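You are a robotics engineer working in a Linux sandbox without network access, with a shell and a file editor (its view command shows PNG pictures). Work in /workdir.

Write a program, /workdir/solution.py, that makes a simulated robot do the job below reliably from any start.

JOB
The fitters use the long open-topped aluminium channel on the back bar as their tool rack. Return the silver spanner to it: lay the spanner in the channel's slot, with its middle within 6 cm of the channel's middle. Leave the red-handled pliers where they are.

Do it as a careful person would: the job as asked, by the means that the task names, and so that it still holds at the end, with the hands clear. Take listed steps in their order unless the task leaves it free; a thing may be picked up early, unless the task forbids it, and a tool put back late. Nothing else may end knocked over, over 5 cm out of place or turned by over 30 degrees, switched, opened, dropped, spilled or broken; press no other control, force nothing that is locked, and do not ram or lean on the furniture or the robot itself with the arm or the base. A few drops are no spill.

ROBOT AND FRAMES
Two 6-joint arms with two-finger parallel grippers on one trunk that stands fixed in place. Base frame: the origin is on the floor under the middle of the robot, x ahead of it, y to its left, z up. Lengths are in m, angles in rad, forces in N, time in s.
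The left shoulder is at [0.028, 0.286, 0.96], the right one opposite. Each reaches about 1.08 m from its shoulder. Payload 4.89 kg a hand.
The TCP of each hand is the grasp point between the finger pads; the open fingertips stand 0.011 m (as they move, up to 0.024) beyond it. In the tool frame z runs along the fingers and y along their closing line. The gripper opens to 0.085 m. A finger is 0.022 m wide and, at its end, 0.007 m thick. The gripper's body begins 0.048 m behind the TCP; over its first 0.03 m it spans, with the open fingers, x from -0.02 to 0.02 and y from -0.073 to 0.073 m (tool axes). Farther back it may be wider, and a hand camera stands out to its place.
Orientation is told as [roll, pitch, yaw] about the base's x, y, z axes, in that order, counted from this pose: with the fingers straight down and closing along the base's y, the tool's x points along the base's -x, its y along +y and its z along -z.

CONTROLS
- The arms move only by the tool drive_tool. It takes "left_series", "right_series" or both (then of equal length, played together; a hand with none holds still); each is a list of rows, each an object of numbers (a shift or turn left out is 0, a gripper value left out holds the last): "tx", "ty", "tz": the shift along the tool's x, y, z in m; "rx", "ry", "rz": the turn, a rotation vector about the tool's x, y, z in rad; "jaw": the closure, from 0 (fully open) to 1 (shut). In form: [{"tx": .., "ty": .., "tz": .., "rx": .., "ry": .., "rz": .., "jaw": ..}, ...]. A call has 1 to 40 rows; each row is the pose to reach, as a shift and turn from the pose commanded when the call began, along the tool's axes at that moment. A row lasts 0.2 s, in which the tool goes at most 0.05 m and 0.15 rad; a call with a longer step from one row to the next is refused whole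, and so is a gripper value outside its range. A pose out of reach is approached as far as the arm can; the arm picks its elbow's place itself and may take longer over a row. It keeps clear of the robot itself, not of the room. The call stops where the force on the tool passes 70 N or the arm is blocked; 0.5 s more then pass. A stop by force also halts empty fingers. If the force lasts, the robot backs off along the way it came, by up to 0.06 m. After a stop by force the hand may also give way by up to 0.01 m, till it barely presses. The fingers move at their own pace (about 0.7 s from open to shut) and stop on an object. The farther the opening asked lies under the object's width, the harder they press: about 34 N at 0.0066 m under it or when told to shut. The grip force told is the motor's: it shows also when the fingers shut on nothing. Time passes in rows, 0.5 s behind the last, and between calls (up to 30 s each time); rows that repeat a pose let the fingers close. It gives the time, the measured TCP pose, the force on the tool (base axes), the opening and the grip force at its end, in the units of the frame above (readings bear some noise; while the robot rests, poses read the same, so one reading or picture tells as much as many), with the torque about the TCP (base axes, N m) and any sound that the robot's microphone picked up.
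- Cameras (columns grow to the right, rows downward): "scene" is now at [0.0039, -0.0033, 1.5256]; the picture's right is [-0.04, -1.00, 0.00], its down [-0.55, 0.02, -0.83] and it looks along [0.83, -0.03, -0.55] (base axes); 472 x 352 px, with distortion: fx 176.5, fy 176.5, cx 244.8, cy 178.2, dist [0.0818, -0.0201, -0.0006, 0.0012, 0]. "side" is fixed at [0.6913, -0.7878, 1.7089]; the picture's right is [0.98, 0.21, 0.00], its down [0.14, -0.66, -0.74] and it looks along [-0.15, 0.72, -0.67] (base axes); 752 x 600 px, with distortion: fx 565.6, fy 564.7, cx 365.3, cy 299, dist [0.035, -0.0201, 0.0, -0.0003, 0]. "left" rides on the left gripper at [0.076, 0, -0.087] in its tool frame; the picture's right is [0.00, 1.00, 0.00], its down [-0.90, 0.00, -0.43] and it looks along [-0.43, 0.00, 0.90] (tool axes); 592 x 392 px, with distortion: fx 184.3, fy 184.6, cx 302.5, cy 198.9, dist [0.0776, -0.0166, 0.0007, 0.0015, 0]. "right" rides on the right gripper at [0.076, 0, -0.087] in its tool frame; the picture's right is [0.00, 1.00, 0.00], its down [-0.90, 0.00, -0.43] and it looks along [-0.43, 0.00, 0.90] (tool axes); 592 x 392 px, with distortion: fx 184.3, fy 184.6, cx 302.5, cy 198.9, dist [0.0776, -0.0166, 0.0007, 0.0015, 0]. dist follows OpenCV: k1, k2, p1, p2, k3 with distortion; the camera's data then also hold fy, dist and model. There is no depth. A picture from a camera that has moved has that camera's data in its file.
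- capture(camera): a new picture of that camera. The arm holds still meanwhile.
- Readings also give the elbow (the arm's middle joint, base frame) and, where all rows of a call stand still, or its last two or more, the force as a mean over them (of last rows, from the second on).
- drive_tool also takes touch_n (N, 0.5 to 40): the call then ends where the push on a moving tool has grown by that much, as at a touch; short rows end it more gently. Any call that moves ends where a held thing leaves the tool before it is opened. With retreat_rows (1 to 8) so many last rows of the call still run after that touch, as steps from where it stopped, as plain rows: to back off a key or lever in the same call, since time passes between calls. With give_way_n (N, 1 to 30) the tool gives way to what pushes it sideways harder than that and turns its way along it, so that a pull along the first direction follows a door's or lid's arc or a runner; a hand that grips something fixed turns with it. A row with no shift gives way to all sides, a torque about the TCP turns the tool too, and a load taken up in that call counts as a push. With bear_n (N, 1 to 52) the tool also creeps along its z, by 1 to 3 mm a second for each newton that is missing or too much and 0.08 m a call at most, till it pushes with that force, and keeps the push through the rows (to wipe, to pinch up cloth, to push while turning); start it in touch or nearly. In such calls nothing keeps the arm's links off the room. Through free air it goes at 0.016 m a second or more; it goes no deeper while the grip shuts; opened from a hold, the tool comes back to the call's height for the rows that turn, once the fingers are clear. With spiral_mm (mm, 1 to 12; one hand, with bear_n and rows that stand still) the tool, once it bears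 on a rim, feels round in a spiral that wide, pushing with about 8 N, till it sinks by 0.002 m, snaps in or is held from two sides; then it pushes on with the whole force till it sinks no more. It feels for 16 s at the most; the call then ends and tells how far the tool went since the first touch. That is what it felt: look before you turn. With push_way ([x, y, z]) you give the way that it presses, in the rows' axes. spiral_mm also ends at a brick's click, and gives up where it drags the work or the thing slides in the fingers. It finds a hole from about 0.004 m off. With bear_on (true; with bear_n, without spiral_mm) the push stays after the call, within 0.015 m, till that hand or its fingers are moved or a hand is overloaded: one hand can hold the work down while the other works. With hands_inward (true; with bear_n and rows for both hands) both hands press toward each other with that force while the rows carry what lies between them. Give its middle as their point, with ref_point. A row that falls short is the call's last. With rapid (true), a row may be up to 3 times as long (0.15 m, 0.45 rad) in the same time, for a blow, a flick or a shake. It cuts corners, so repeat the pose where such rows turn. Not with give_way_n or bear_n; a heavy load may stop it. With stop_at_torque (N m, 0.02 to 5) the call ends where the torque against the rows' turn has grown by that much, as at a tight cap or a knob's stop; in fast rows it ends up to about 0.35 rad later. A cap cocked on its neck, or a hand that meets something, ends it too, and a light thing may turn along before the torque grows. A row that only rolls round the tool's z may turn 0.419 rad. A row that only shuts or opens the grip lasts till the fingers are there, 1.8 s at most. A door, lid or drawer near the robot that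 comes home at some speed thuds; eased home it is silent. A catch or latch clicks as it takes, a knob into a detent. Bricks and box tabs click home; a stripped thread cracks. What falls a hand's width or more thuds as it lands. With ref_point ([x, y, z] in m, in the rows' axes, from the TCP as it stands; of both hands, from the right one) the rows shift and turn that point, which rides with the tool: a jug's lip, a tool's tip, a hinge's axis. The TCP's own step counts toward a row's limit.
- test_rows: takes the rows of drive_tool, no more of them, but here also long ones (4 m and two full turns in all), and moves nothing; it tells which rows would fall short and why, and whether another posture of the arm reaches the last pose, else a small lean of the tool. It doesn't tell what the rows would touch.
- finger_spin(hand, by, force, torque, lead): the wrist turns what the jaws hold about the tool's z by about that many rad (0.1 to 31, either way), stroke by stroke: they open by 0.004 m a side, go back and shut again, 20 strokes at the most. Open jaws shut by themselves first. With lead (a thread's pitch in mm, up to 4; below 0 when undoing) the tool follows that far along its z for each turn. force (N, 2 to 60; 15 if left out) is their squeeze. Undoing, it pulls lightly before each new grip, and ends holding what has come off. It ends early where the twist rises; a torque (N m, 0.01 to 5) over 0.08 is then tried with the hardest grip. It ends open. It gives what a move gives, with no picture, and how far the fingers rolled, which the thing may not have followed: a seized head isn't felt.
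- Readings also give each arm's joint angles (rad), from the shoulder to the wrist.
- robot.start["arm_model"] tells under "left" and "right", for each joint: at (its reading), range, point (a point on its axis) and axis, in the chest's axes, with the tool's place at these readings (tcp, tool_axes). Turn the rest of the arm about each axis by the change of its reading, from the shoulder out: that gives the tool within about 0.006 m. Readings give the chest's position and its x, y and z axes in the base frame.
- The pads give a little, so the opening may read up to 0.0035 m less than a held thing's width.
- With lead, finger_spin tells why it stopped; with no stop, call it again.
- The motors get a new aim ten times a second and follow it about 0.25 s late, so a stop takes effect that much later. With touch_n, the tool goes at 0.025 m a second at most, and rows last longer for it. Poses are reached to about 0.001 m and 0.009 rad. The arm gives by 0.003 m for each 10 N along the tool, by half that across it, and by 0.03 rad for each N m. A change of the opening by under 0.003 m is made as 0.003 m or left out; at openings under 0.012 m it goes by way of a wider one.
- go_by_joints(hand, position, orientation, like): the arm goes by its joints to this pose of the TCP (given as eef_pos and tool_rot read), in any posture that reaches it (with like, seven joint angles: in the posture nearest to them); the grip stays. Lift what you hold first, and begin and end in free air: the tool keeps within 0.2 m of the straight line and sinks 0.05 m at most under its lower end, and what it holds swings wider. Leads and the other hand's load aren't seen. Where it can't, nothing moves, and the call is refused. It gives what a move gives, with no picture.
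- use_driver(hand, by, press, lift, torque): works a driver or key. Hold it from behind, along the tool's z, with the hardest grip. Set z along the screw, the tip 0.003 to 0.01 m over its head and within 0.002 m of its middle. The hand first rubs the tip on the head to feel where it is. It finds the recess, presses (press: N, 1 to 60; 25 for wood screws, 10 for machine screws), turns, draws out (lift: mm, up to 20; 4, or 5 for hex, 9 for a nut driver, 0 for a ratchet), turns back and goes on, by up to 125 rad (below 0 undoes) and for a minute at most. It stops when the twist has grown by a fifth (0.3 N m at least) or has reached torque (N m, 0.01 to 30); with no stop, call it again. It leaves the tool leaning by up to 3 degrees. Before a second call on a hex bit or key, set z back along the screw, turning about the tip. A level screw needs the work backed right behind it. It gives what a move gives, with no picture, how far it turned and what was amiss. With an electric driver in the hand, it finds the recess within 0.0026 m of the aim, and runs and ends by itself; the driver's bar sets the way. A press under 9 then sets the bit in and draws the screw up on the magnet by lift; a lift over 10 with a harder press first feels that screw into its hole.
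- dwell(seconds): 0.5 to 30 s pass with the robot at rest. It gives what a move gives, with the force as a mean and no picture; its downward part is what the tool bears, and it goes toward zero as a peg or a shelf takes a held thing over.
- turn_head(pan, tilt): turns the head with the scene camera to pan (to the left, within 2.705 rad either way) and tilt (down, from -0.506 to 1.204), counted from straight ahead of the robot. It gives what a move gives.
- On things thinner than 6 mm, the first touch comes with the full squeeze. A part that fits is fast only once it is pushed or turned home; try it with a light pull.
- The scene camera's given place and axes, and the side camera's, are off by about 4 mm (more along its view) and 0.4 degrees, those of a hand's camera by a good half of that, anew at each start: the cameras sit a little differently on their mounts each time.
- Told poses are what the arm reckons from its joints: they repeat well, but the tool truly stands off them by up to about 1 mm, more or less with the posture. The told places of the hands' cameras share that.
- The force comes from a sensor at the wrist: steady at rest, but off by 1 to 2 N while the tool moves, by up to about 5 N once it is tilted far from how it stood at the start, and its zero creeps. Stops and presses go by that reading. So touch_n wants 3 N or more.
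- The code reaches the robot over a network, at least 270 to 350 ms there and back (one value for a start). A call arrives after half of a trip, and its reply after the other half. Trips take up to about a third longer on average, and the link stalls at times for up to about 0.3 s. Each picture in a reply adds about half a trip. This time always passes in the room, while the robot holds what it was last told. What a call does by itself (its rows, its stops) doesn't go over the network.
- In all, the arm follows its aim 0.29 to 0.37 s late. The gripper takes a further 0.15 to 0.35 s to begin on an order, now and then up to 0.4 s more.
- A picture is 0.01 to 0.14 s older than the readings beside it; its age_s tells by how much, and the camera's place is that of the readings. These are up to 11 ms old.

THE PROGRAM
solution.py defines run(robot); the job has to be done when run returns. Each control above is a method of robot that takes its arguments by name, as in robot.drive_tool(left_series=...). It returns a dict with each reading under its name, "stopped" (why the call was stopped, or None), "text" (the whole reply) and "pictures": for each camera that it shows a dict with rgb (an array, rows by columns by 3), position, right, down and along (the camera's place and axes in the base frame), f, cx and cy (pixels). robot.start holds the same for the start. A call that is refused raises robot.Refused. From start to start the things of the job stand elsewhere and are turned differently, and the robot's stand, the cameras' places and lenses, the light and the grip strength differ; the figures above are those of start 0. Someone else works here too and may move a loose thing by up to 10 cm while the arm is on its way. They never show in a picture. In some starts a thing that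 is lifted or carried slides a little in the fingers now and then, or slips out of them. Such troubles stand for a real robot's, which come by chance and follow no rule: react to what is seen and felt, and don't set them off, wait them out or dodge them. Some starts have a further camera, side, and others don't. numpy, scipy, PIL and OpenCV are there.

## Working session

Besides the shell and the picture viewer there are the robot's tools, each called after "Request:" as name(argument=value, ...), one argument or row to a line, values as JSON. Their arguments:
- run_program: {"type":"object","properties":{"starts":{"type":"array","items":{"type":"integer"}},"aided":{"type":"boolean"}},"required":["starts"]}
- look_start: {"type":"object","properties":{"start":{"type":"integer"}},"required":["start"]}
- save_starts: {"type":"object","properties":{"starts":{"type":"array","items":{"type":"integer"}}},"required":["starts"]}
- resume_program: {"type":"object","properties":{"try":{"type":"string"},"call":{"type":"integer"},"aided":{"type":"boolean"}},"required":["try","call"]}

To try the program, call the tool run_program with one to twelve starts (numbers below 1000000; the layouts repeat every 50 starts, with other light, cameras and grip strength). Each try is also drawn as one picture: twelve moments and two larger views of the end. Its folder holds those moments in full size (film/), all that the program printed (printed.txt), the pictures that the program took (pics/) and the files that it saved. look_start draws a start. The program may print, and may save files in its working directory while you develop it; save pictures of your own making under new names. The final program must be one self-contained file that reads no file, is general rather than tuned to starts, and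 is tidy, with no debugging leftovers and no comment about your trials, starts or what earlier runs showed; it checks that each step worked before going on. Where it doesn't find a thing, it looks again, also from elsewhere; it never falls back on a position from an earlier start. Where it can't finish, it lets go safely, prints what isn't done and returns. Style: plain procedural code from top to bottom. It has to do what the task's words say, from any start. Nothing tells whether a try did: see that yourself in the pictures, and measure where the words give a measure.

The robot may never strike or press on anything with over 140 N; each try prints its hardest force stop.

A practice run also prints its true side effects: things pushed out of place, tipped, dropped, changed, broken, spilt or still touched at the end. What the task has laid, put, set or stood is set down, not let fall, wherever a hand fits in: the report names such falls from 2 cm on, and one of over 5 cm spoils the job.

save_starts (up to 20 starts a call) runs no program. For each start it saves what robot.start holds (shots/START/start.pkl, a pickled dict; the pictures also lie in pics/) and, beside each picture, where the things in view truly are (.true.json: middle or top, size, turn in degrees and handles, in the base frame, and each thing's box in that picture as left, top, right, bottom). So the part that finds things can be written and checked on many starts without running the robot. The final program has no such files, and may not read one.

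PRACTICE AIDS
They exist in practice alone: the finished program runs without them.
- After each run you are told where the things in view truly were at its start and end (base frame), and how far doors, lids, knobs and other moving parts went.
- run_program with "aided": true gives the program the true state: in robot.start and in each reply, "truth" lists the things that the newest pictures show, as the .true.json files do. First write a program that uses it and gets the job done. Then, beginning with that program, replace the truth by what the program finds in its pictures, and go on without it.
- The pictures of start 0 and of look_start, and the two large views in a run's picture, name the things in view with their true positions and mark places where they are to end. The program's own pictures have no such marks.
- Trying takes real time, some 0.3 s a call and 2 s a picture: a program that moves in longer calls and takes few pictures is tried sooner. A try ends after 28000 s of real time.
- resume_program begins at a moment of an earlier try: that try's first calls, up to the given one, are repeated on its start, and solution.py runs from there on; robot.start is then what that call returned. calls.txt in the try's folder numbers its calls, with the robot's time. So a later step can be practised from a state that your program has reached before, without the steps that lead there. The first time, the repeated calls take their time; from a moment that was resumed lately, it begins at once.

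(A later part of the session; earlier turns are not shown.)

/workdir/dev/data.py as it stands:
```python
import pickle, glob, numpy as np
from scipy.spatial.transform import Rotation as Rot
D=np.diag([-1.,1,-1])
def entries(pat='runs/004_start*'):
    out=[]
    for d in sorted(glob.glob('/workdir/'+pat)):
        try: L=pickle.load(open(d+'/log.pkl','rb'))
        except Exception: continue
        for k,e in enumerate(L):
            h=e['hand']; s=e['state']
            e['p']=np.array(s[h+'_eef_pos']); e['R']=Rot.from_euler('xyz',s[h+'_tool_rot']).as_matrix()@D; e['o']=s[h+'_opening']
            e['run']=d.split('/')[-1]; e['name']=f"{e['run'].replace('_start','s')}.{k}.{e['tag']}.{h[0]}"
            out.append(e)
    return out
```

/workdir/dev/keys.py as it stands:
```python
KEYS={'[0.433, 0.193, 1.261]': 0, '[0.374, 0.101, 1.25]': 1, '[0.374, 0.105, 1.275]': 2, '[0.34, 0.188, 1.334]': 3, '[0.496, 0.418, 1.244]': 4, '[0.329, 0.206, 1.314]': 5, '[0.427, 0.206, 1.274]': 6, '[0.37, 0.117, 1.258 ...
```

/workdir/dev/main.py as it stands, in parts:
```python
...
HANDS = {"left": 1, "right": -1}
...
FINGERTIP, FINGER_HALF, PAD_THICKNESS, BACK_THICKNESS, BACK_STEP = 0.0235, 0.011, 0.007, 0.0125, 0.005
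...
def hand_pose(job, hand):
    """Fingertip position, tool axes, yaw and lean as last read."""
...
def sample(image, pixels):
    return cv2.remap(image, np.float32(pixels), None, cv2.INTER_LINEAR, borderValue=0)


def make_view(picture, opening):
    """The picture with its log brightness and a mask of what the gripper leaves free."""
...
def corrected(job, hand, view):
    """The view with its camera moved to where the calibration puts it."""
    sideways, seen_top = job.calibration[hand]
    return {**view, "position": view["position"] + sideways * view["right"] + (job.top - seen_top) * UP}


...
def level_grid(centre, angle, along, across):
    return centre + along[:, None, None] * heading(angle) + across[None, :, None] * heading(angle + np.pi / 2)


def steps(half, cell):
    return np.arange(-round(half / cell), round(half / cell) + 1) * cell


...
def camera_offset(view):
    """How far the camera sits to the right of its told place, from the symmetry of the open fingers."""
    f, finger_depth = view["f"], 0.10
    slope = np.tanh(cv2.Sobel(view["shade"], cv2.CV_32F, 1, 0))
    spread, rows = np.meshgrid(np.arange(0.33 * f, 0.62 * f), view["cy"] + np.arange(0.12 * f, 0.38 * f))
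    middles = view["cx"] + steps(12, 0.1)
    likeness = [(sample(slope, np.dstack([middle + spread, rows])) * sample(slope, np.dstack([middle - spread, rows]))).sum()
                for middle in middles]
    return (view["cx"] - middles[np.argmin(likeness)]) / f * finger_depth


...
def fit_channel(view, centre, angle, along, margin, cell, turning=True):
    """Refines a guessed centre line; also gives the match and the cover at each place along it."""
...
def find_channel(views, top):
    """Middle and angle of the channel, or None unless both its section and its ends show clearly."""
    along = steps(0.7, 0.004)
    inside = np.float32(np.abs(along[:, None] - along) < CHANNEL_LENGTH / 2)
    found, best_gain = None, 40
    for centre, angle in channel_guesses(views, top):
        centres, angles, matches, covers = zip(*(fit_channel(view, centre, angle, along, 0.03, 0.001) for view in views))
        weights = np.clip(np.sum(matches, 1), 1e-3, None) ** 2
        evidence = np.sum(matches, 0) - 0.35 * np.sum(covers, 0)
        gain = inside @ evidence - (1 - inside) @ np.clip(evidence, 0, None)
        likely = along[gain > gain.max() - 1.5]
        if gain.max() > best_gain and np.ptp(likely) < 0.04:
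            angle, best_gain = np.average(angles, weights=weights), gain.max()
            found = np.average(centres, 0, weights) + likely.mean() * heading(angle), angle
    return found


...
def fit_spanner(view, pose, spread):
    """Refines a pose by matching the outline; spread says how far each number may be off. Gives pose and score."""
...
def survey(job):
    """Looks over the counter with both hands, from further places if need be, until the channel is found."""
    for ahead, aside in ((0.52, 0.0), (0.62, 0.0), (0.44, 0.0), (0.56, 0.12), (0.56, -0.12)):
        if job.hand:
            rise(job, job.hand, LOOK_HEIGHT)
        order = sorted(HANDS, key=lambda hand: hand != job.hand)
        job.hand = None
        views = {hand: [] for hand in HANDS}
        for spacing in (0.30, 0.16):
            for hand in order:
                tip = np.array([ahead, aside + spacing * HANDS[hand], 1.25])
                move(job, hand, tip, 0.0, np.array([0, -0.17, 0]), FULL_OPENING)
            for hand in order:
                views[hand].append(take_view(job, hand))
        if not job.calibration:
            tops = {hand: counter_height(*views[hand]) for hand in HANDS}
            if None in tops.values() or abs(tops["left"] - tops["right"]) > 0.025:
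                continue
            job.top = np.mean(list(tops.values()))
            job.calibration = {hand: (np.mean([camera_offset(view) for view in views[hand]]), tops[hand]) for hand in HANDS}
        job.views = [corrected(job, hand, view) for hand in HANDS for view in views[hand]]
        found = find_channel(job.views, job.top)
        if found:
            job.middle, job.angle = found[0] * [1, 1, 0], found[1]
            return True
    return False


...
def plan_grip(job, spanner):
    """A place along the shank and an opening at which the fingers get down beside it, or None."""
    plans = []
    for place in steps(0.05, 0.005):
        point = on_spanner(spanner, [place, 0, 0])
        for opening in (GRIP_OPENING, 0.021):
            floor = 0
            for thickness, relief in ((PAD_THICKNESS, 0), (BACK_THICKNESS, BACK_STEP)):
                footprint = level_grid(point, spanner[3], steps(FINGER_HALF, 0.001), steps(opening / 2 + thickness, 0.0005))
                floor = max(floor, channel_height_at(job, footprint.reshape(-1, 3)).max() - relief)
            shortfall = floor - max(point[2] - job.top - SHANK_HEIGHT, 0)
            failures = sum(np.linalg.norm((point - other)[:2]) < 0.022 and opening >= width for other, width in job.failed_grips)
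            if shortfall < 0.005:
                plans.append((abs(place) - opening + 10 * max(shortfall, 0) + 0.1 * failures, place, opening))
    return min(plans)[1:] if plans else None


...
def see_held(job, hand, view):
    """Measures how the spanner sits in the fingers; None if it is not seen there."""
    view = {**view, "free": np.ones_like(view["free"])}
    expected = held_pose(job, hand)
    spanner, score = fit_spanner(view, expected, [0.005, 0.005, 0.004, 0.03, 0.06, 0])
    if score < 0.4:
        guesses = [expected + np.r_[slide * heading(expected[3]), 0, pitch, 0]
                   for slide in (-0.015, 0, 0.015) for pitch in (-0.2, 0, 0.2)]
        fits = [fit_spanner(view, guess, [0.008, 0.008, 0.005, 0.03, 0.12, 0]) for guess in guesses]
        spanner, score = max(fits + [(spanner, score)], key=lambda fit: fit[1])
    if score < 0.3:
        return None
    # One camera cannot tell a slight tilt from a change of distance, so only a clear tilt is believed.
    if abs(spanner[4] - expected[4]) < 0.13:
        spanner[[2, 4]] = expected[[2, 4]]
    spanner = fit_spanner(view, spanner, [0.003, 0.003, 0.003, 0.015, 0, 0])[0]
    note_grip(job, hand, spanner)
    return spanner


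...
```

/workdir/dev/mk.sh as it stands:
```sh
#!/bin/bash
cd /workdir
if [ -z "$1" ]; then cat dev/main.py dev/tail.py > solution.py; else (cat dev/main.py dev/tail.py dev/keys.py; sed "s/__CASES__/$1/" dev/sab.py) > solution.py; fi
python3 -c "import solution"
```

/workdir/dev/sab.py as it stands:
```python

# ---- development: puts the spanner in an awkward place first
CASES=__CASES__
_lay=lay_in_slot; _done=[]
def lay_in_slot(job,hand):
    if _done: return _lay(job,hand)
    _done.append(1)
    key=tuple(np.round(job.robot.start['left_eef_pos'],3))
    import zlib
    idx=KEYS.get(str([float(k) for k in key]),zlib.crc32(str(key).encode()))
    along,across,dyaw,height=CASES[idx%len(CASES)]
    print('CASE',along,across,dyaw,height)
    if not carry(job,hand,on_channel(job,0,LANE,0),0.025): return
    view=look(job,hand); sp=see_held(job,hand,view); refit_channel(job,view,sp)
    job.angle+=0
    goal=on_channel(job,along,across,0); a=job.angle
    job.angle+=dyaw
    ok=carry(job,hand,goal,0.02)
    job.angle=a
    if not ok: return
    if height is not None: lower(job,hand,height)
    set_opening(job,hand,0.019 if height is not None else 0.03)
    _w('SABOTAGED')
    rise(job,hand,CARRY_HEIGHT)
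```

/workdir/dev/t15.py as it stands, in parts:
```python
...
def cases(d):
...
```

```bash
cd /workdir; python3 - <<'EOF'
s=open('dev/main.py').read()
def rep(a,b):
    global s
    assert s.count(a)==1,(s.count(a),a)
    s=s.replace(a,b)
rep('''    likeness = [(sample(slope, np.dstack([middle + spread, rows])) * sample(slope, np.dstack([middle - spread, rows]))).sum()
                for middle in middles]
''','''    likeness = []
    for middle in middles:
        left, right = (sample(slope, np.dstack([middle + side * spread, rows])) for side in (-1, 1))
        likeness.append((left * right).sum())
''')
rep('''        centres, angles, matches, covers = zip(*(fit_channel(view, centre, angle, along, 0.03, 0.001) for view in views))
''','''        fits = [fit_channel(view, centre, angle, along, 0.03, 0.001) for view in views]
        centres, angles, matches, covers = zip(*fits)
''')
rep('''            job.calibration = {hand: (np.mean([camera_offset(view) for view in views[hand]]), tops[hand]) for hand in HANDS}
''','''            job.calibration = {hand: (np.mean([camera_offset(view) for view in views[hand]]), tops[hand])
                               for hand in HANDS}
''')
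rep('''                footprint = level_grid(point, spanner[3], steps(FINGER_HALF, 0.001), steps(opening / 2 + thickness, 0.0005))
''','''                span = steps(opening / 2 + thickness, 0.0005)
                footprint = level_grid(point, spanner[3], steps(FINGER_HALF, 0.001), span)
''')
rep('''            failures = sum(np.linalg.norm((point - other)[:2]) < 0.022 and opening >= width for other, width in job.failed_grips)
''','''            failures = sum(np.linalg.norm((point - other)[:2]) < 0.022 and opening >= width
                           for other, width in job.failed_grips)
''')
open('dev/main.py','w').write(s)
EOF
awk 'length>120 {print NR": "$0}' dev/main.py; python3 -m pyflakes dev/main.py 2>&1 | head; dev/mk.sh ""
```

```text
python3.13: No module named pyflakes
```

Request:
run_program(
  starts=[63,64,65,66,67,68,69,100,101,102,103,104],
  aided=true,
)

```text
start 63: the program ran to its end; ended at 73 s after 36 calls; force stops 0; side effects: none; picture: runs/017_start63/film.png
truly, at the start (base frame, m): spanner middle [0.44, 0.044, 1.034], turned -96.0 degrees; aluminium channel middle [0.675, -0.11, 1.042], turned 8.0 degrees; pliers middle [0.518, -0.299, 1.038], turned 90.0 degrees; face mask middle [0.692, 0.413, 1.031], its own corners [[0.611, 0.352, 1.031], [0.783, 0.376, 1.031], [0.774, 0.47, 1.031], [0.602, 0.445, 1.032]], 100% lying open
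truly, at the end (base frame, m): spanner middle [0.677, -0.11, 1.037], turned -82.0 degrees; aluminium channel middle [0.675, -0.11, 1.042], turned 8.0 degrees; pliers middle [0.518, -0.299, 1.038], turned 90.0 degrees; face mask middle [0.692, 0.413, 1.031], its own corners [[0.611, 0.352, 1.031], [0.783, 0.376, 1.031], [0.774, 0.47, 1.031], [0.602, 0.445, 1.032]], 100% lying open
Done: the spanner lies in the slot, 0.4 cm from the channel's middle.
pics 15 picks 1 slips 0 cpu 18

start 64: the program ran to its end; ended at 85 s after 43 calls; force stops 0; side effects: none; picture: runs/017_start64/film.png
truly, at the start (base frame, m): spanner middle [0.574, 0.248, 1.034], turned -75.0 degrees; aluminium channel middle [0.725, -0.06, 1.042], turned 8.0 degrees; pliers middle [0.568, -0.249, 1.038], turned 90.0 degrees; face mask middle [0.742, 0.463, 1.031], its own corners [[0.661, 0.402, 1.031], [0.833, 0.426, 1.031], [0.824, 0.52, 1.031], [0.652, 0.495, 1.032]], 100% lying open
truly, at the end (base frame, m): spanner middle [0.726, -0.06, 1.037], turned -81.0 degrees; aluminium channel middle [0.725, -0.06, 1.042], turned 8.0 degrees; pliers middle [0.568, -0.249, 1.038], turned 90.0 degrees; face mask middle [0.742, 0.463, 1.031], its own corners [[0.661, 0.402, 1.031], [0.833, 0.426, 1.031], [0.824, 0.52, 1.031], [0.652, 0.495, 1.032]], 100% lying open
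Done: the spanner lies in the slot, 0.1 cm from the channel's middle.
pics 18 picks 1 slips 0 cpu 18

start 65: the program ran to its end; ended at 73 s after 36 calls; force stops 0; side effects: none; picture: runs/017_start65/film.png
truly, at the start (base frame, m): spanner middle [0.497, 0.336, 1.034], turned 94.0 degrees; aluminium channel middle [0.725, -0.06, 1.042], turned 8.0 degrees; pliers middle [0.568, -0.249, 1.038], turned 90.0 degrees
truly, at the end (base frame, m): spanner middle [0.725, -0.059, 1.037], turned 98.0 degrees; aluminium channel middle [0.726, -0.06, 1.042], turned 8.0 degrees; pliers middle [0.568, -0.249, 1.038], turned 90.0 degrees
Done: the spanner lies in the slot, 0.5 cm from the channel's middle.
pics 15 picks 1 slips 0 cpu 18

start 66: the program ran to its end; ended at 78 s after 38 calls; force stops 0; side effects: none; picture: runs/017_start66/film.png
truly, at the start (base frame, m): spanner middle [0.545, 0.171, 1.034], turned -71.0 degrees; aluminium channel middle [0.675, -0.16, 1.042], turned 8.0 degrees; pliers middle [0.518, -0.349, 1.038], turned 90.0 degrees
truly, at the end (base frame, m): spanner middle [0.674, -0.158, 1.037], turned -81.0 degrees; aluminium channel middle [0.675, -0.16, 1.042], turned 8.0 degrees; pliers middle [0.518, -0.349, 1.038], turned 90.0 degrees; face mask middle [0.692, 0.363, 1.031], its own corners [[0.611, 0.302, 1.031], [0.783, 0.326, 1.031], [0.774, 0.42, 1.031], [0.602, 0.395, 1.032]], 100% lying open
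Done: the spanner lies in the slot, 0.2 cm from the channel's middle.
pics 16 picks 1 slips 0 cpu 20

start 67: the program ran to its end; ended at 76 s after 38 calls; force stops 0; side effects: none; picture: runs/017_start67/film.png
truly, at the start (base frame, m): spanner middle [0.485, 0.128, 1.034], turned -96.0 degrees; aluminium channel middle [0.675, -0.11, 1.042], turned 8.0 degrees; pliers middle [0.518, -0.299, 1.038], turned 90.0 degrees; face mask middle [0.692, 0.413, 1.031], its own corners [[0.611, 0.352, 1.031], [0.783, 0.376, 1.031], [0.774, 0.47, 1.031], [0.602, 0.445, 1.032]], 100% lying open
truly, at the end (base frame, m): spanner middle [0.674, -0.111, 1.037], turned -81.0 degrees; aluminium channel middle [0.675, -0.11, 1.042], turned 8.0 degrees; pliers middle [0.518, -0.299, 1.038], turned 90.0 degrees; face mask middle [0.692, 0.413, 1.031], its own corners [[0.611, 0.352, 1.031], [0.783, 0.376, 1.031], [0.774, 0.47, 1.031], [0.602, 0.445, 1.032]], 100% lying open
Done: the spanner lies in the slot, 0.3 cm from the channel's middle.
pics 16 picks 1 slips 0 cpu 21

start 68: the program ran to its end; ended at 99 s after 44 calls; force stops 0; side effects: none; picture: runs/017_start68/film.png
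truly, at the start (base frame, m): spanner middle [0.5, -0.068, 1.034], turned -46.0 degrees; aluminium channel middle [0.675, -0.16, 1.042], turned 8.0 degrees; pliers middle [0.518, -0.349, 1.038], turned 90.0 degrees; face mask middle [0.692, 0.363, 1.031], its own corners [[0.611, 0.302, 1.031], [0.783, 0.326, 1.031], [0.774, 0.42, 1.031], [0.602, 0.395, 1.032]], 100% lying open
truly, at the end (base frame, m): spanner middle [0.677, -0.155, 1.037], turned -84.0 degrees; aluminium channel middle [0.675, -0.16, 1.042], turned 8.0 degrees; pliers middle [0.518, -0.349, 1.038], turned 90.0 degrees; face mask middle [0.692, 0.363, 1.031], its own corners [[0.611, 0.302, 1.031], [0.783, 0.326, 1.031], [0.774, 0.42, 1.031], [0.602, 0.395, 1.032]], 100% lying open
The spanner slipped out of the fingers; looking for it again.
Done: the spanner lies in the slot, 0.3 cm from the channel's middle.
pics 16 picks 1 slips 1 cpu 23

start 69: the program ran to its end; ended at 71 s after 36 calls; force stops 0; side effects: none; picture: runs/017_start69/film.png
truly, at the start (base frame, m): spanner middle [0.528, -0.114, 1.034], turned 113.0 degrees; aluminium channel middle [0.675, -0.11, 1.042], turned 8.0 degrees; pliers middle [0.518, -0.299, 1.038], turned 90.0 degrees
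truly, at the end (base frame, m): spanner middle [0.676, -0.11, 1.037], turned 99.0 degrees; aluminium channel middle [0.676, -0.11, 1.042], turned 8.0 degrees; pliers middle [0.518, -0.299, 1.038], turned 90.0 degrees; face mask middle [0.692, 0.413, 1.031], its own corners [[0.611, 0.352, 1.031], [0.783, 0.376, 1.031], [0.774, 0.47, 1.031], [0.602, 0.445, 1.032]], 100% lying open
Done: the spanner lies in the slot, 0.1 cm from the channel's middle.
pics 15 picks 1 slips 0 cpu 20

start 100: the program ran to its end; ended at 77 s after 36 calls; force stops 0; side effects: none; picture: runs/017_start100/film.png
truly, at the start (base frame, m): spanner middle [0.554, 0.243, 1.034], turned 87.0 degrees; aluminium channel middle [0.675, -0.11, 1.042], turned 8.0 degrees; pliers middle [0.518, -0.299, 1.038], turned 90.0 degrees
truly, at the end (base frame, m): spanner middle [0.676, -0.113, 1.037], turned 99.0 degrees; aluminium channel middle [0.675, -0.11, 1.042], turned 8.0 degrees; pliers middle [0.518, -0.299, 1.038], turned 90.0 degrees; face mask middle [0.692, 0.413, 1.031], its own corners [[0.611, 0.352, 1.031], [0.783, 0.376, 1.031], [0.774, 0.47, 1.031], [0.602, 0.445, 1.032]], 100% lying open
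Done: the spanner lies in the slot, 0.5 cm from the channel's middle.
pics 15 picks 1 slips 0 cpu 20

start 101: the program ran to its end; ended at 75 s after 38 calls; force stops 0; side effects: none; picture: runs/017_start101/film.png
truly, at the start (base frame, m): spanner middle [0.54, -0.059, 1.034], turned -68.0 degrees; aluminium channel middle [0.675, -0.16, 1.042], turned 8.0 degrees; pliers middle [0.518, -0.349, 1.038], turned 90.0 degrees
truly, at the end (base frame, m): spanner middle [0.675, -0.155, 1.037], turned -80.0 degrees; aluminium channel middle [0.675, -0.16, 1.042], turned 8.0 degrees; pliers middle [0.518, -0.349, 1.038], turned 90.0 degrees; face mask middle [0.692, 0.363, 1.031], its own corners [[0.611, 0.302, 1.031], [0.783, 0.326, 1.031], [0.774, 0.42, 1.031], [0.602, 0.395, 1.032]], 100% lying open
Done: the spanner lies in the slot, 0.4 cm from the channel's middle.
pics 16 picks 1 slips 0 cpu 21

start 102: the program ran to its end; ended at 83 s after 42 calls; force stops 0; side effects: none; picture: runs/017_start102/film.png
truly, at the start (base frame, m): spanner middle [0.531, -0.058, 1.034], turned -92.0 degrees; aluminium channel middle [0.675, -0.06, 1.042], turned 8.0 degrees; pliers middle [0.518, -0.249, 1.038], turned 90.0 degrees; face mask middle [0.692, 0.463, 1.031], its own corners [[0.611, 0.402, 1.031], [0.783, 0.426, 1.031], [0.774, 0.52, 1.031], [0.602, 0.495, 1.032]], 100% lying open
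truly, at the end (base frame, m): spanner middle [0.677, -0.062, 1.037], turned -82.0 degrees; aluminium channel middle [0.675, -0.06, 1.042], turned 8.0 degrees; pliers middle [0.518, -0.249, 1.038], turned 90.0 degrees; face mask middle [0.692, 0.463, 1.031], its own corners [[0.611, 0.402, 1.031], [0.783, 0.426, 1.031], [0.774, 0.52, 1.031], [0.602, 0.495, 1.032]], 100% lying open
Done: the spanner lies in the slot, 0.1 cm from the channel's middle.
pics 18 picks 2 slips 0 cpu 23

start 103: the program ran to its end; ended at 85 s after 43 calls; force stops 0; side effects: none; picture: runs/017_start103/film.png
truly, at the start (base frame, m): spanner middle [0.539, 0.131, 1.034], turned 114.0 degrees; aluminium channel middle [0.675, -0.11, 1.042], turned 8.0 degrees; face mask middle [0.692, 0.413, 1.031], its own corners [[0.611, 0.352, 1.031], [0.783, 0.376, 1.031], [0.774, 0.47, 1.031], [0.602, 0.445, 1.032]], 100% lying open; pliers middle [0.518, -0.299, 1.038], turned 90.0 degrees
truly, at the end (base frame, m): spanner middle [0.677, -0.108, 1.037], turned 101.0 degrees; aluminium channel middle [0.675, -0.11, 1.042], turned 8.0 degrees; pliers middle [0.518, -0.299, 1.038], turned 90.0 degrees; face mask middle [0.692, 0.413, 1.031], its own corners [[0.611, 0.352, 1.031], [0.783, 0.376, 1.031], [0.774, 0.47, 1.031], [0.602, 0.445, 1.032]], 100% lying open
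The spanner slipped out of the fingers; looking for it again.
The spanner slipped out of the fingers; looking for it again.
Done: the spanner lies in the slot, 0.5 cm from the channel's middle.
pics 17 picks 2 slips 2 cpu 22

start 104: the program ran to its end; ended at 81 s after 40 calls; force stops 0; side effects: none; picture: runs/017_start104/film.png
truly, at the start (base frame, m): spanner middle [0.52, 0.311, 1.034], turned -86.0 degrees; aluminium channel middle [0.675, -0.06, 1.042], turned 8.0 degrees; pliers middle [0.518, -0.249, 1.038], turned 90.0 degrees; face mask middle [0.692, 0.463, 1.031], its own corners [[0.611, 0.402, 1.031], [0.783, 0.426, 1.031], [0.774, 0.52, 1.031], [0.602, 0.495, 1.032]], 100% lying open
truly, at the end (base frame, m): spanner middle [0.673, -0.059, 1.037], turned -81.0 degrees; aluminium channel middle [0.674, -0.06, 1.042], turned 8.0 degrees; pliers middle [0.518, -0.249, 1.038], turned 90.0 degrees; face mask middle [0.692, 0.463, 1.031], its own corners [[0.611, 0.402, 1.031], [0.783, 0.426, 1.031], [0.774, 0.52, 1.031], [0.602, 0.495, 1.032]], 100% lying open
Done: the spanner lies in the slot, 0.2 cm from the channel's middle.
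pics 17 picks 1 slips 0 cpu 22
```

```bash
cd /workdir; python3 dev/sum.py 017; for s in 68 103; do echo == $s; grep -B5 -A3 "held thing left" runs/017_start$s/trace.txt | cut -c1-210; done
```

```text
017_start63 S pick m m release S
017_start64 S pick m m m m m release S
017_start65 S pick m m release S
017_start66 S pick m m m release S
017_start67 S pick m m m release S
017_start68 S pick SLIP lost drag_sideways tip_over S
017_start69 S pick m m release S
017_start100 S pick m m release S
017_start101 S pick m m m release S
017_start102 S nopick pick m m release S
017_start103 S pick SLIP pick SLIP S
017_start104 S pick m m m m release S
== 68
pick_up(right, [ 0.5011 -0.07    1.0356  5.4736 -0.004   0.    ], 0.0000, 0.0290) -> True 
move(right, [ 0.5742 -0.1693  1.0662], 8.0051, [-0.005  -0.0007 -0.    ]) -> True | t 46.2 tip [ 0.5746 -0.1697  1.0662] open 0.0134 F [-0.3, 0.3, -0.2] 
PIC 7 right TRUE [0.575, -0.168, 1.069] -80.0 tilt 1
see_held(right) -> [ 0.5765 -0.1694  1.0725 -1.4241 -0.002   0.004 ] grip [ 0.0001 -0.0019 -0.0063][1.     0.0065 0.005 ]
refit_channel([ 0.5765 -0.1694  1.0725 -1.4241 -0.002   0.004 ], (0.0000, -0.0200, 0.0200 ..)) -> True [ 0.6753 -0.1551  0.    ] 97.73 top 1.0302
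move(right, [ 0.6734 -0.1553  1.0662], 7.9955, [-0.005  -0.0007 -0.    ]) -> False | t 49.2 tip [ 0.6735 -0.1548  1.0655] open 0.0 F [0.2, 0.2, 0.0] stopped in row 5 (right hand): the held thing left the tool; 
lay_in_slot(right) -> None 
move(right, [ 0.6755 -0.1546  1.1172], 1.7015) -> True | t 50.5 tip [ 0.6753 -0.1553  1.1169] open 0.0848 F [0.2, -0.1, -0.4] 
PIC 8 right TRUE [0.669, -0.156, 1.045] -81.0 tilt 90
== 103
move(right, [0.5398 0.131  1.0154]) -> False | t 38.9 tip [0.5397 0.1311 1.0308] open 0.0296 F [-1.0, -0.2, -0.2] stopped in row 14 (right hand): the force on the tool changed by as much as
PIC 6 right TRUE [0.539, 0.131, 1.034] 114.0 tilt 1
set_opening(right, 0) -> None | t 41.6 tip [0.5399 0.1311 1.0315] open 0.0137 F [0.4, 0.5, 1.6] 
move(right, [0.5397 0.1311 1.0668]) -> True | t 43.4 tip [0.5395 0.1311 1.0662] open 0.0137 F [-0.8, 0.2, -1.3] 
pick_up(right, [ 0.5383  0.1312  1.0391  1.9728 -0.0482  0.    ], 0.0000, 0.0290) -> True 
move(right, [ 0.576  -0.1251  1.0668], 4.8606, [ 0.002   0.0003 -0.    ]) -> False | t 45.0 tip [0.5538 0.0371 1.0665] open 0.0 F [-0.8, -0.1, -0.4] stopped in row 5 (right hand): the held thing left the tool; 
lay_in_slot(right) -> None 
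move(right, [0.553  0.0369 1.1178], 5.0253) -> True | t 46.9 tip [0.5529 0.037  1.1179] open 0.0847 F [-1.4, -0.3, -0.7] 
PIC 7 right TRUE [0.547, 0.092, 1.034] 114.0 tilt 1
--
pick_up(right, [0.5452 0.0927 1.0402 2.0058 0.0427 3.1416], 0.0000, 0.0290) -> True 
move(right, [ 0.5743 -0.1252  1.0667], 4.8797, [ 0.  0. -0.]) -> True | t 67.0 tip [ 0.5749 -0.1254  1.0655] open 0.0137 F [-0.6, 0.0, -0.5] 
PIC 11 right TRUE [0.574, -0.125, 1.068] 100.0 tilt 0
see_held(right) -> [ 0.5743 -0.1257  1.0652  1.7494  0.1399 -3.1365] grip [-0.0002 -0.0006  0.0003][ 0.9895 -0.007   0.1444]
refit_channel([ 0.5743 -0.1257  1.0652  1.7494  0.1399 -3.1365], (0.0000, -0.0200, 0.0200 ..)) -> True [ 0.6753 -0.1103  0.    ] 98.23 top 1.0307
move(right, [ 0.6758 -0.11    1.0667], 4.8489, [ 0.1434  0.0207 -0.    ]) -> False | t 70.3 tip [ 0.6761 -0.1104  1.0669] open 0.0 F [-1.2, 0.0, -0.6] stopped in row 6 (right hand): the held thing left the tool
lay_in_slot(right) -> None 
move(right, [ 0.6756 -0.1106  1.1177], 4.8595) -> True | t 71.6 tip [ 0.6759 -0.1111  1.1176] open 0.0836 F [-0.4, -1.0, -0.3] 
PIC 12 right TRUE [0.677, -0.108, 1.037] 101.0 tilt 1
```

```bash
cd /workdir; cat > dev/t17.py <<'EOF'
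import glob,re,sys,numpy as np
def arr(s): return np.array([float(x) for x in s.split()])
n={'inspect':[0,0],'held':[0,0],'pitch':[0,0]}
for p in sys.argv[1:]:
  for d in sorted(glob.glob('/workdir/runs/'+p)):
    tilt=None
    for l in open(d+'/trace.txt'):
        if l.startswith('PIC') and 'TRUE' in l: tilt=float(l.split()[-1]); pic=l.split()[1]; yaw=float(l.split()[-3])
        m=re.match(r'(inspect|see_held)\(.*\) -> \[(.*?)\]',l)
        if m:
            v=arr(m[2]); k='inspect' if m[1]=='inspect' else 'held'
            bad=(np.cos(v[5])>0)!=(tilt<90)
            n[k][0]+=1; n[k][1]+=bad
            if bad and k=='inspect': print(d[-14:],pic,k,v,tilt,yaw)
            if k=='held':
                t=min(tilt,180-tilt)
                if abs(v[4])>0.08 or t>4 and '016' not in d: print('   pitch',d[-14:],pic,'%.1f'%np.degrees(v[4]),tilt,'wrongface' if bad else '')
print(n)
EOF
python3 dev/t17.py '009_*' '01[0-7]_*'
```

```text
ns/009_start53 4 inspect [0.5401 0.1317 1.0412 1.996  0.0214 3.1416] 1.0 114.0
ns/009_start53 7 inspect [0.4686 0.0604 1.0399 1.9539 0.0366 3.1416] 1.0 111.0
ns/009_start53 10 inspect [0.4696 0.0613 1.039  1.8945 0.0634 3.1416] 1.0 108.0
   pitch ns/011_start13 47 -15.8 15.0 
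s/017_start103 8 inspect [0.5452 0.0927 1.0402 2.0058 0.0427 3.1416] 1.0 114.0
   pitch s/017_start103 11 8.0 0.0 wrongface
{'inspect': [358, np.int64(4)], 'held': [363, np.int64(2)], 'pitch': [0, 0]}
```

```bash
cd /workdir; cat > dev/t18.py <<'EOF'
import sys; sys.path.insert(0,'/workdir/dev')
from t15 import *
def work(d):
    out=[]
    for e,kind,sp,mid,ang,ok in cases(d)[:8]:
        if kind=='inspect' or e['o']>0.02: continue
        h=e['hand']
        job=SimpleNamespace(readings=e['state'],calibration=e['cal'],top=e['top'])
        view=corrected(job,h,make_view(e['pic'],e['o'])); view['free']=np.ones_like(view['free'])
        t=e['truth']['spanner']
        p=sp.copy(); p[4]=0; p[2]=hand_pose(job,h).tip[2]+0.005
        if (np.cos(p[5])>0)!=(t['tilt']<90): p[5]+=np.pi
        f=[fit_spanner(view,p+[0,0,0,0,0,r],[0.005,0.005,0.004,0.03,0.06,0]) for r in (0,np.pi)]
        out.append((e['name'],t['tilt'],f[0][1],f[1][1],f[0][0][4]))
    return out
if __name__=='__main__':
    ds=[d[9:] for p in sys.argv[1:] for d in sorted(glob.glob('/workdir/runs/'+p))]
    with Pool(2) as P: R=sum(P.map(work,ds),[])
    A=np.array([r[2:] for r in R]); q=[0,1,5,50,95,100]
    print(len(R),'right',np.percentile(A[:,0],q),'wrong',np.percentile(A[:,1],q),'diff',np.percentile(A[:,0]-A[:,1],q),'pitch',np.percentile(A[:,2],q))
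    for r in sorted(R,key=lambda r:r[2]-r[3])[:8]+[r for r in R if 's103' in r[0]]: print('%s %d %.2f %.2f %.3f'%r)
EOF
time python3 dev/t18.py '009_*' '012_*' '015_*' '016_*' '017_*'
```

```text
129 right [0.3859 0.4064 0.4221 0.4986 0.5916 0.6169] wrong [0.3095 0.331  0.355  0.41   0.4787 0.518 ] diff [0.0207 0.0265 0.0366 0.0919 0.1524 0.1689] pitch [-0.061  -0.0536 -0.0388  0.0067  0.0509  0.0616]
017s104.7.close.l 1 0.42 0.39 0.030
017s102.10.close.r 0 0.42 0.40 -0.001
017s65.7.close.l 1 0.52 0.49 0.006
012s1.7.close.r 1 0.42 0.38 0.037
017s68.7.close.r 1 0.44 0.41 0.020
015s13.13.close.r 179 0.49 0.46 0.028
009s54.29.close.r 1 0.45 0.42 0.041
015s8.16.close.r 179 0.52 0.48 0.045
017s103.11.close.r 0 0.54 0.41 -0.021
real	0m17.537s
user	0m32.162s
sys	0m1.020s
```

```bash
cd /workdir; python3 - <<'EOF'
s=open('dev/main.py').read()
def rep(a,b):
    global s
    assert s.count(a)==1,(s.count(a),a)
    s=s.replace(a,b)
rep('''    spanner, score = fit_spanner(view, expected, [0.005, 0.005, 0.004, 0.03, 0.06, 0])
    if score < 0.4:
''','''    fits = [fit_spanner(view, expected + [0, 0, 0, 0, 0, roll], [0.005, 0.005, 0.004, 0.03, 0.06, 0])
            for roll in (0, np.pi)]
    if all(score < 0.4 for _, score in fits):
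''')
rep('''        fits = [fit_spanner(view, guess, [0.008, 0.008, 0.005, 0.03, 0.12, 0]) for guess in guesses]
        spanner, score = max(fits + [(spanner, score)], key=lambda fit: fit[1])
''','''        fits += [fit_spanner(view, guess, [0.008, 0.008, 0.005, 0.03, 0.12, 0]) for guess in guesses]
    spanner, score = max(fits, key=lambda fit: fit[1])
''')
open('dev/main.py','w').write(s)
EOF
dev/mk.sh ""
```

```text
(no output)
```

Request:
run_program(
  starts=[53,103,153,105,106,108,109,110,111,112,113,114],
  aided=true,
)

```text
start 53: the program ran to its end; ended at 128 s after 65 calls; force stops 0; side effects: none; picture: runs/018_start53/film.png
truly, at the start (base frame, m): spanner middle [0.539, 0.131, 1.034], turned 114.0 degrees; aluminium channel middle [0.675, -0.11, 1.042], turned 8.0 degrees; pliers middle [0.518, -0.299, 1.038], turned 90.0 degrees; face mask middle [0.692, 0.413, 1.031], its own corners [[0.611, 0.352, 1.031], [0.783, 0.376, 1.031], [0.774, 0.47, 1.031], [0.602, 0.445, 1.032]], 100% lying open
truly, at the end (base frame, m): spanner middle [0.675, -0.109, 1.037], turned 99.0 degrees; aluminium channel middle [0.675, -0.11, 1.042], turned 8.0 degrees; pliers middle [0.518, -0.299, 1.038], turned 90.0 degrees; face mask middle [0.692, 0.413, 1.031], its own corners [[0.611, 0.352, 1.031], [0.783, 0.376, 1.031], [0.774, 0.47, 1.031], [0.602, 0.445, 1.032]], 100% lying open
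The spanner slipped out of the fingers; looking for it again.
Done: the spanner lies in the slot, 0.0 cm from the channel's middle.
pics 24 picks 3 slips 1 cpu 26

start 103: the program ran to its end; ended at 87 s after 42 calls; force stops 0; side effects: none; picture: runs/018_start103/film.png
truly, at the start (base frame, m): spanner middle [0.539, 0.131, 1.034], turned 114.0 degrees; aluminium channel middle [0.675, -0.11, 1.042], turned 8.0 degrees; face mask middle [0.692, 0.413, 1.031], its own corners [[0.611, 0.352, 1.031], [0.783, 0.376, 1.031], [0.774, 0.47, 1.031], [0.602, 0.445, 1.032]], 100% lying open; pliers middle [0.518, -0.299, 1.038], turned 90.0 degrees
truly, at the end (base frame, m): spanner middle [0.676, -0.109, 1.037], turned 99.0 degrees; aluminium channel middle [0.676, -0.11, 1.042], turned 8.0 degrees; pliers middle [0.518, -0.299, 1.038], turned 90.0 degrees; face mask middle [0.692, 0.413, 1.031], its own corners [[0.611, 0.352, 1.031], [0.783, 0.376, 1.031], [0.774, 0.47, 1.031], [0.602, 0.445, 1.032]], 100% lying open
Done: the spanner lies in the slot, 0.1 cm from the channel's middle.
pics 18 picks 2 slips 0 cpu 26

start 153: the program ran to its end; ended at 71 s after 36 calls; force stops 0; side effects: none; picture: runs/018_start153/film.png
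truly, at the start (base frame, m): spanner middle [0.539, 0.131, 1.034], turned 114.0 degrees; aluminium channel middle [0.675, -0.11, 1.042], turned 8.0 degrees; pliers middle [0.518, -0.299, 1.038], turned 90.0 degrees
truly, at the end (base frame, m): spanner middle [0.676, -0.108, 1.037], turned 99.0 degrees; aluminium channel middle [0.676, -0.11, 1.042], turned 8.0 degrees; pliers middle [0.518, -0.299, 1.038], turned 90.0 degrees; face mask middle [0.692, 0.413, 1.031], its own corners [[0.611, 0.352, 1.031], [0.783, 0.376, 1.031], [0.774, 0.47, 1.031], [0.602, 0.445, 1.032]], 100% lying open
Done: the spanner lies in the slot, 0.2 cm from the channel's middle.
pics 15 picks 1 slips 0 cpu 19

start 105: the program ran to its end; ended at 113 s after 57 calls; force stops 0; side effects: none; picture: runs/018_start105/film.png
truly, at the start (base frame, m): spanner middle [0.496, 0.273, 1.034], turned -173.0 degrees; aluminium channel middle [0.675, -0.06, 1.042], turned 8.0 degrees; pliers middle [0.518, -0.249, 1.038], turned 90.0 degrees; face mask middle [0.692, 0.463, 1.031], its own corners [[0.611, 0.402, 1.031], [0.783, 0.426, 1.031], [0.774, 0.52, 1.031], [0.602, 0.495, 1.032]], 100% lying open
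truly, at the end (base frame, m): spanner middle [0.675, -0.058, 1.037], turned 98.0 degrees; aluminium channel middle [0.675, -0.06, 1.042], turned 8.0 degrees; pliers middle [0.518, -0.249, 1.038], turned 90.0 degrees; face mask middle [0.692, 0.463, 1.031], its own corners [[0.611, 0.402, 1.031], [0.783, 0.426, 1.031], [0.774, 0.52, 1.031], [0.602, 0.495, 1.032]], 100% lying open
The spanner slipped out of the fingers; looking for it again.
The spanner slipped out of the fingers; looking for it again.
Done: the spanner lies in the slot, 0.3 cm from the channel's middle.
pics 22 picks 3 slips 2 cpu 27

start 106: the program ran to its end; ended at 73 s after 36 calls; force stops 0; side effects: none; picture: runs/018_start106/film.png
truly, at the start (base frame, m): spanner middle [0.583, 0.139, 1.034], turned 110.0 degrees; aluminium channel middle [0.825, -0.16, 1.042], turned 8.0 degrees; pliers middle [0.668, -0.349, 1.038], turned 90.0 degrees
truly, at the end (base frame, m): spanner middle [0.826, -0.163, 1.037], turned 99.0 degrees; aluminium channel middle [0.825, -0.16, 1.042], turned 8.0 degrees; pliers middle [0.668, -0.349, 1.038], turned 90.0 degrees
Done: the spanner lies in the slot, 0.6 cm from the channel's middle.
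pics 15 picks 1 slips 0 cpu 20

start 108: the program ran to its end; ended at 75 s after 36 calls; force stops 0; side effects: none; picture: runs/018_start108/film.png
truly, at the start (base frame, m): spanner middle [0.578, 0.238, 1.034], turned 71.0 degrees; aluminium channel middle [0.725, -0.06, 1.042], turned 8.0 degrees; pliers middle [0.568, -0.249, 1.038], turned 90.0 degrees
truly, at the end (base frame, m): spanner middle [0.724, -0.059, 1.037], turned 99.0 degrees; aluminium channel middle [0.725, -0.06, 1.042], turned 8.0 degrees; pliers middle [0.568, -0.249, 1.038], turned 90.0 degrees; face mask middle [0.742, 0.463, 1.031], its own corners [[0.661, 0.402, 1.031], [0.833, 0.426, 1.031], [0.824, 0.52, 1.031], [0.652, 0.495, 1.032]], 100% lying open
Done: the spanner lies in the slot, 0.1 cm from the channel's middle.
pics 15 picks 1 slips 0 cpu 21

start 109: the program ran to its end; ended at 76 s after 38 calls; force stops 0; side effects: none; picture: runs/018_start109/film.png
truly, at the start (base frame, m): spanner middle [0.528, -0.069, 1.034], turned 81.0 degrees; aluminium channel middle [0.675, -0.11, 1.042], turned 8.0 degrees; pliers middle [0.518, -0.299, 1.038], turned 90.0 degrees
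truly, at the end (base frame, m): spanner middle [0.675, -0.108, 1.037], turned 99.0 degrees; aluminium channel middle [0.675, -0.11, 1.042], turned 8.0 degrees; pliers middle [0.518, -0.299, 1.038], turned 90.0 degrees; face mask middle [0.692, 0.413, 1.031], its own corners [[0.611, 0.352, 1.031], [0.783, 0.376, 1.031], [0.774, 0.47, 1.031], [0.602, 0.445, 1.032]], 100% lying open
Done: the spanner lies in the slot, 0.2 cm from the channel's middle.
pics 16 picks 1 slips 0 cpu 21

start 110: the program ran to its end; ended at 73 s after 36 calls; force stops 0; side effects: none; picture: runs/018_start110/film.png
truly, at the start (base frame, m): spanner middle [0.532, -0.062, 1.034], turned -133.0 degrees; aluminium channel middle [0.725, -0.16, 1.042], turned 8.0 degrees; pliers middle [0.568, -0.349, 1.038], turned 90.0 degrees
truly, at the end (base frame, m): spanner middle [0.724, -0.158, 1.037], turned -81.0 degrees; aluminium channel middle [0.725, -0.16, 1.042], turned 8.0 degrees; pliers middle [0.568, -0.349, 1.038], turned 90.0 degrees; face mask middle [0.742, 0.363, 1.031], its own corners [[0.661, 0.302, 1.031], [0.833, 0.326, 1.031], [0.824, 0.42, 1.031], [0.652, 0.395, 1.032]], 100% lying open
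Done: the spanner lies in the slot, 0.3 cm from the channel's middle.
pics 15 picks 1 slips 0 cpu 20

start 111: the program ran to its end; ended at 181 s after 85 calls; force stops 0; side effects: none; picture: runs/018_start111/film.png
truly, at the start (base frame, m): spanner middle [0.472, 0.283, 1.034], turned -129.0 degrees; aluminium channel middle [0.675, -0.06, 1.042], turned 8.0 degrees; pliers middle [0.518, -0.249, 1.038], turned 90.0 degrees
truly, at the end (base frame, m): spanner middle [0.674, -0.057, 1.037], turned -82.0 degrees; aluminium channel middle [0.675, -0.06, 1.042], turned 8.0 degrees; pliers middle [0.518, -0.249, 1.038], turned 90.0 degrees; face mask middle [0.692, 0.463, 1.031], its own corners [[0.611, 0.402, 1.031], [0.783, 0.426, 1.031], [0.774, 0.52, 1.031], [0.602, 0.495, 1.032]], 100% lying open
The spanner slipped out of the fingers; looking for it again.
The spanner slipped out of the fingers; looking for it again.
Done: the spanner lies in the slot, 0.5 cm from the channel's middle.
pics 30 picks 3 slips 2 cpu 35

start 112: the program ran to its end; ended at 76 s after 36 calls; force stops 0; side effects: none; picture: runs/018_start112/film.png
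truly, at the start (base frame, m): spanner middle [0.533, 0.138, 1.034], turned 111.0 degrees; aluminium channel middle [0.725, -0.16, 1.042], turned 8.0 degrees; pliers middle [0.568, -0.349, 1.038], turned 90.0 degrees
truly, at the end (base frame, m): spanner middle [0.726, -0.162, 1.037], turned 98.0 degrees; aluminium channel middle [0.726, -0.16, 1.042], turned 8.0 degrees; pliers middle [0.568, -0.349, 1.038], turned 90.0 degrees; face mask middle [0.742, 0.363, 1.031], its own corners [[0.661, 0.302, 1.031], [0.833, 0.326, 1.031], [0.824, 0.42, 1.031], [0.652, 0.395, 1.032]], 100% lying open
Done: the spanner lies in the slot, 0.1 cm from the channel's middle.
pics 15 picks 1 slips 0 cpu 22

start 113: the program ran to its end; ended at 73 s after 36 calls; force stops 0; side effects: none; picture: runs/018_start113/film.png
truly, at the start (base frame, m): spanner middle [0.44, 0.044, 1.034], turned -96.0 degrees; aluminium channel middle [0.675, -0.11, 1.042], turned 8.0 degrees; pliers middle [0.518, -0.299, 1.038], turned 90.0 degrees; face mask middle [0.692, 0.413, 1.031], its own corners [[0.611, 0.352, 1.031], [0.783, 0.376, 1.031], [0.774, 0.47, 1.031], [0.602, 0.445, 1.032]], 100% lying open; drawing sheet middle [0.85, -0.45, 1.03], its own corners [[0.93, -0.603, 1.03], [0.968, -0.325, 1.031], [0.77, -0.297, 1.031], [0.732, -0.575, 1.03]], 100% lying open
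truly, at the end (base frame, m): spanner middle [0.673, -0.111, 1.037], turned -81.0 degrees; aluminium channel middle [0.673, -0.11, 1.042], turned 8.0 degrees; pliers middle [0.518, -0.299, 1.038], turned 90.0 degrees; face mask middle [0.692, 0.413, 1.031], its own corners [[0.611, 0.352, 1.031], [0.783, 0.376, 1.031], [0.774, 0.47, 1.031], [0.602, 0.445, 1.032]], 100% lying open
Done: the spanner lies in the slot, 0.2 cm from the channel's middle.
pics 15 picks 1 slips 0 cpu 20

start 114: the program ran to its end; ended at 84 s after 44 calls; force stops 0; side effects: none; picture: runs/018_start114/film.png
truly, at the start (base frame, m): spanner middle [0.574, 0.248, 1.034], turned -75.0 degrees; aluminium channel middle [0.725, -0.06, 1.042], turned 8.0 degrees; pliers middle [0.568, -0.249, 1.038], turned 90.0 degrees
truly, at the end (base frame, m): spanner middle [0.725, -0.059, 1.037], turned -82.0 degrees; aluminium channel middle [0.725, -0.06, 1.042], turned 8.0 degrees; pliers middle [0.568, -0.249, 1.038], turned 90.0 degrees
Done: the spanner lies in the slot, 0.3 cm from the channel's middle.
pics 19 picks 1 slips 0 cpu 22
```

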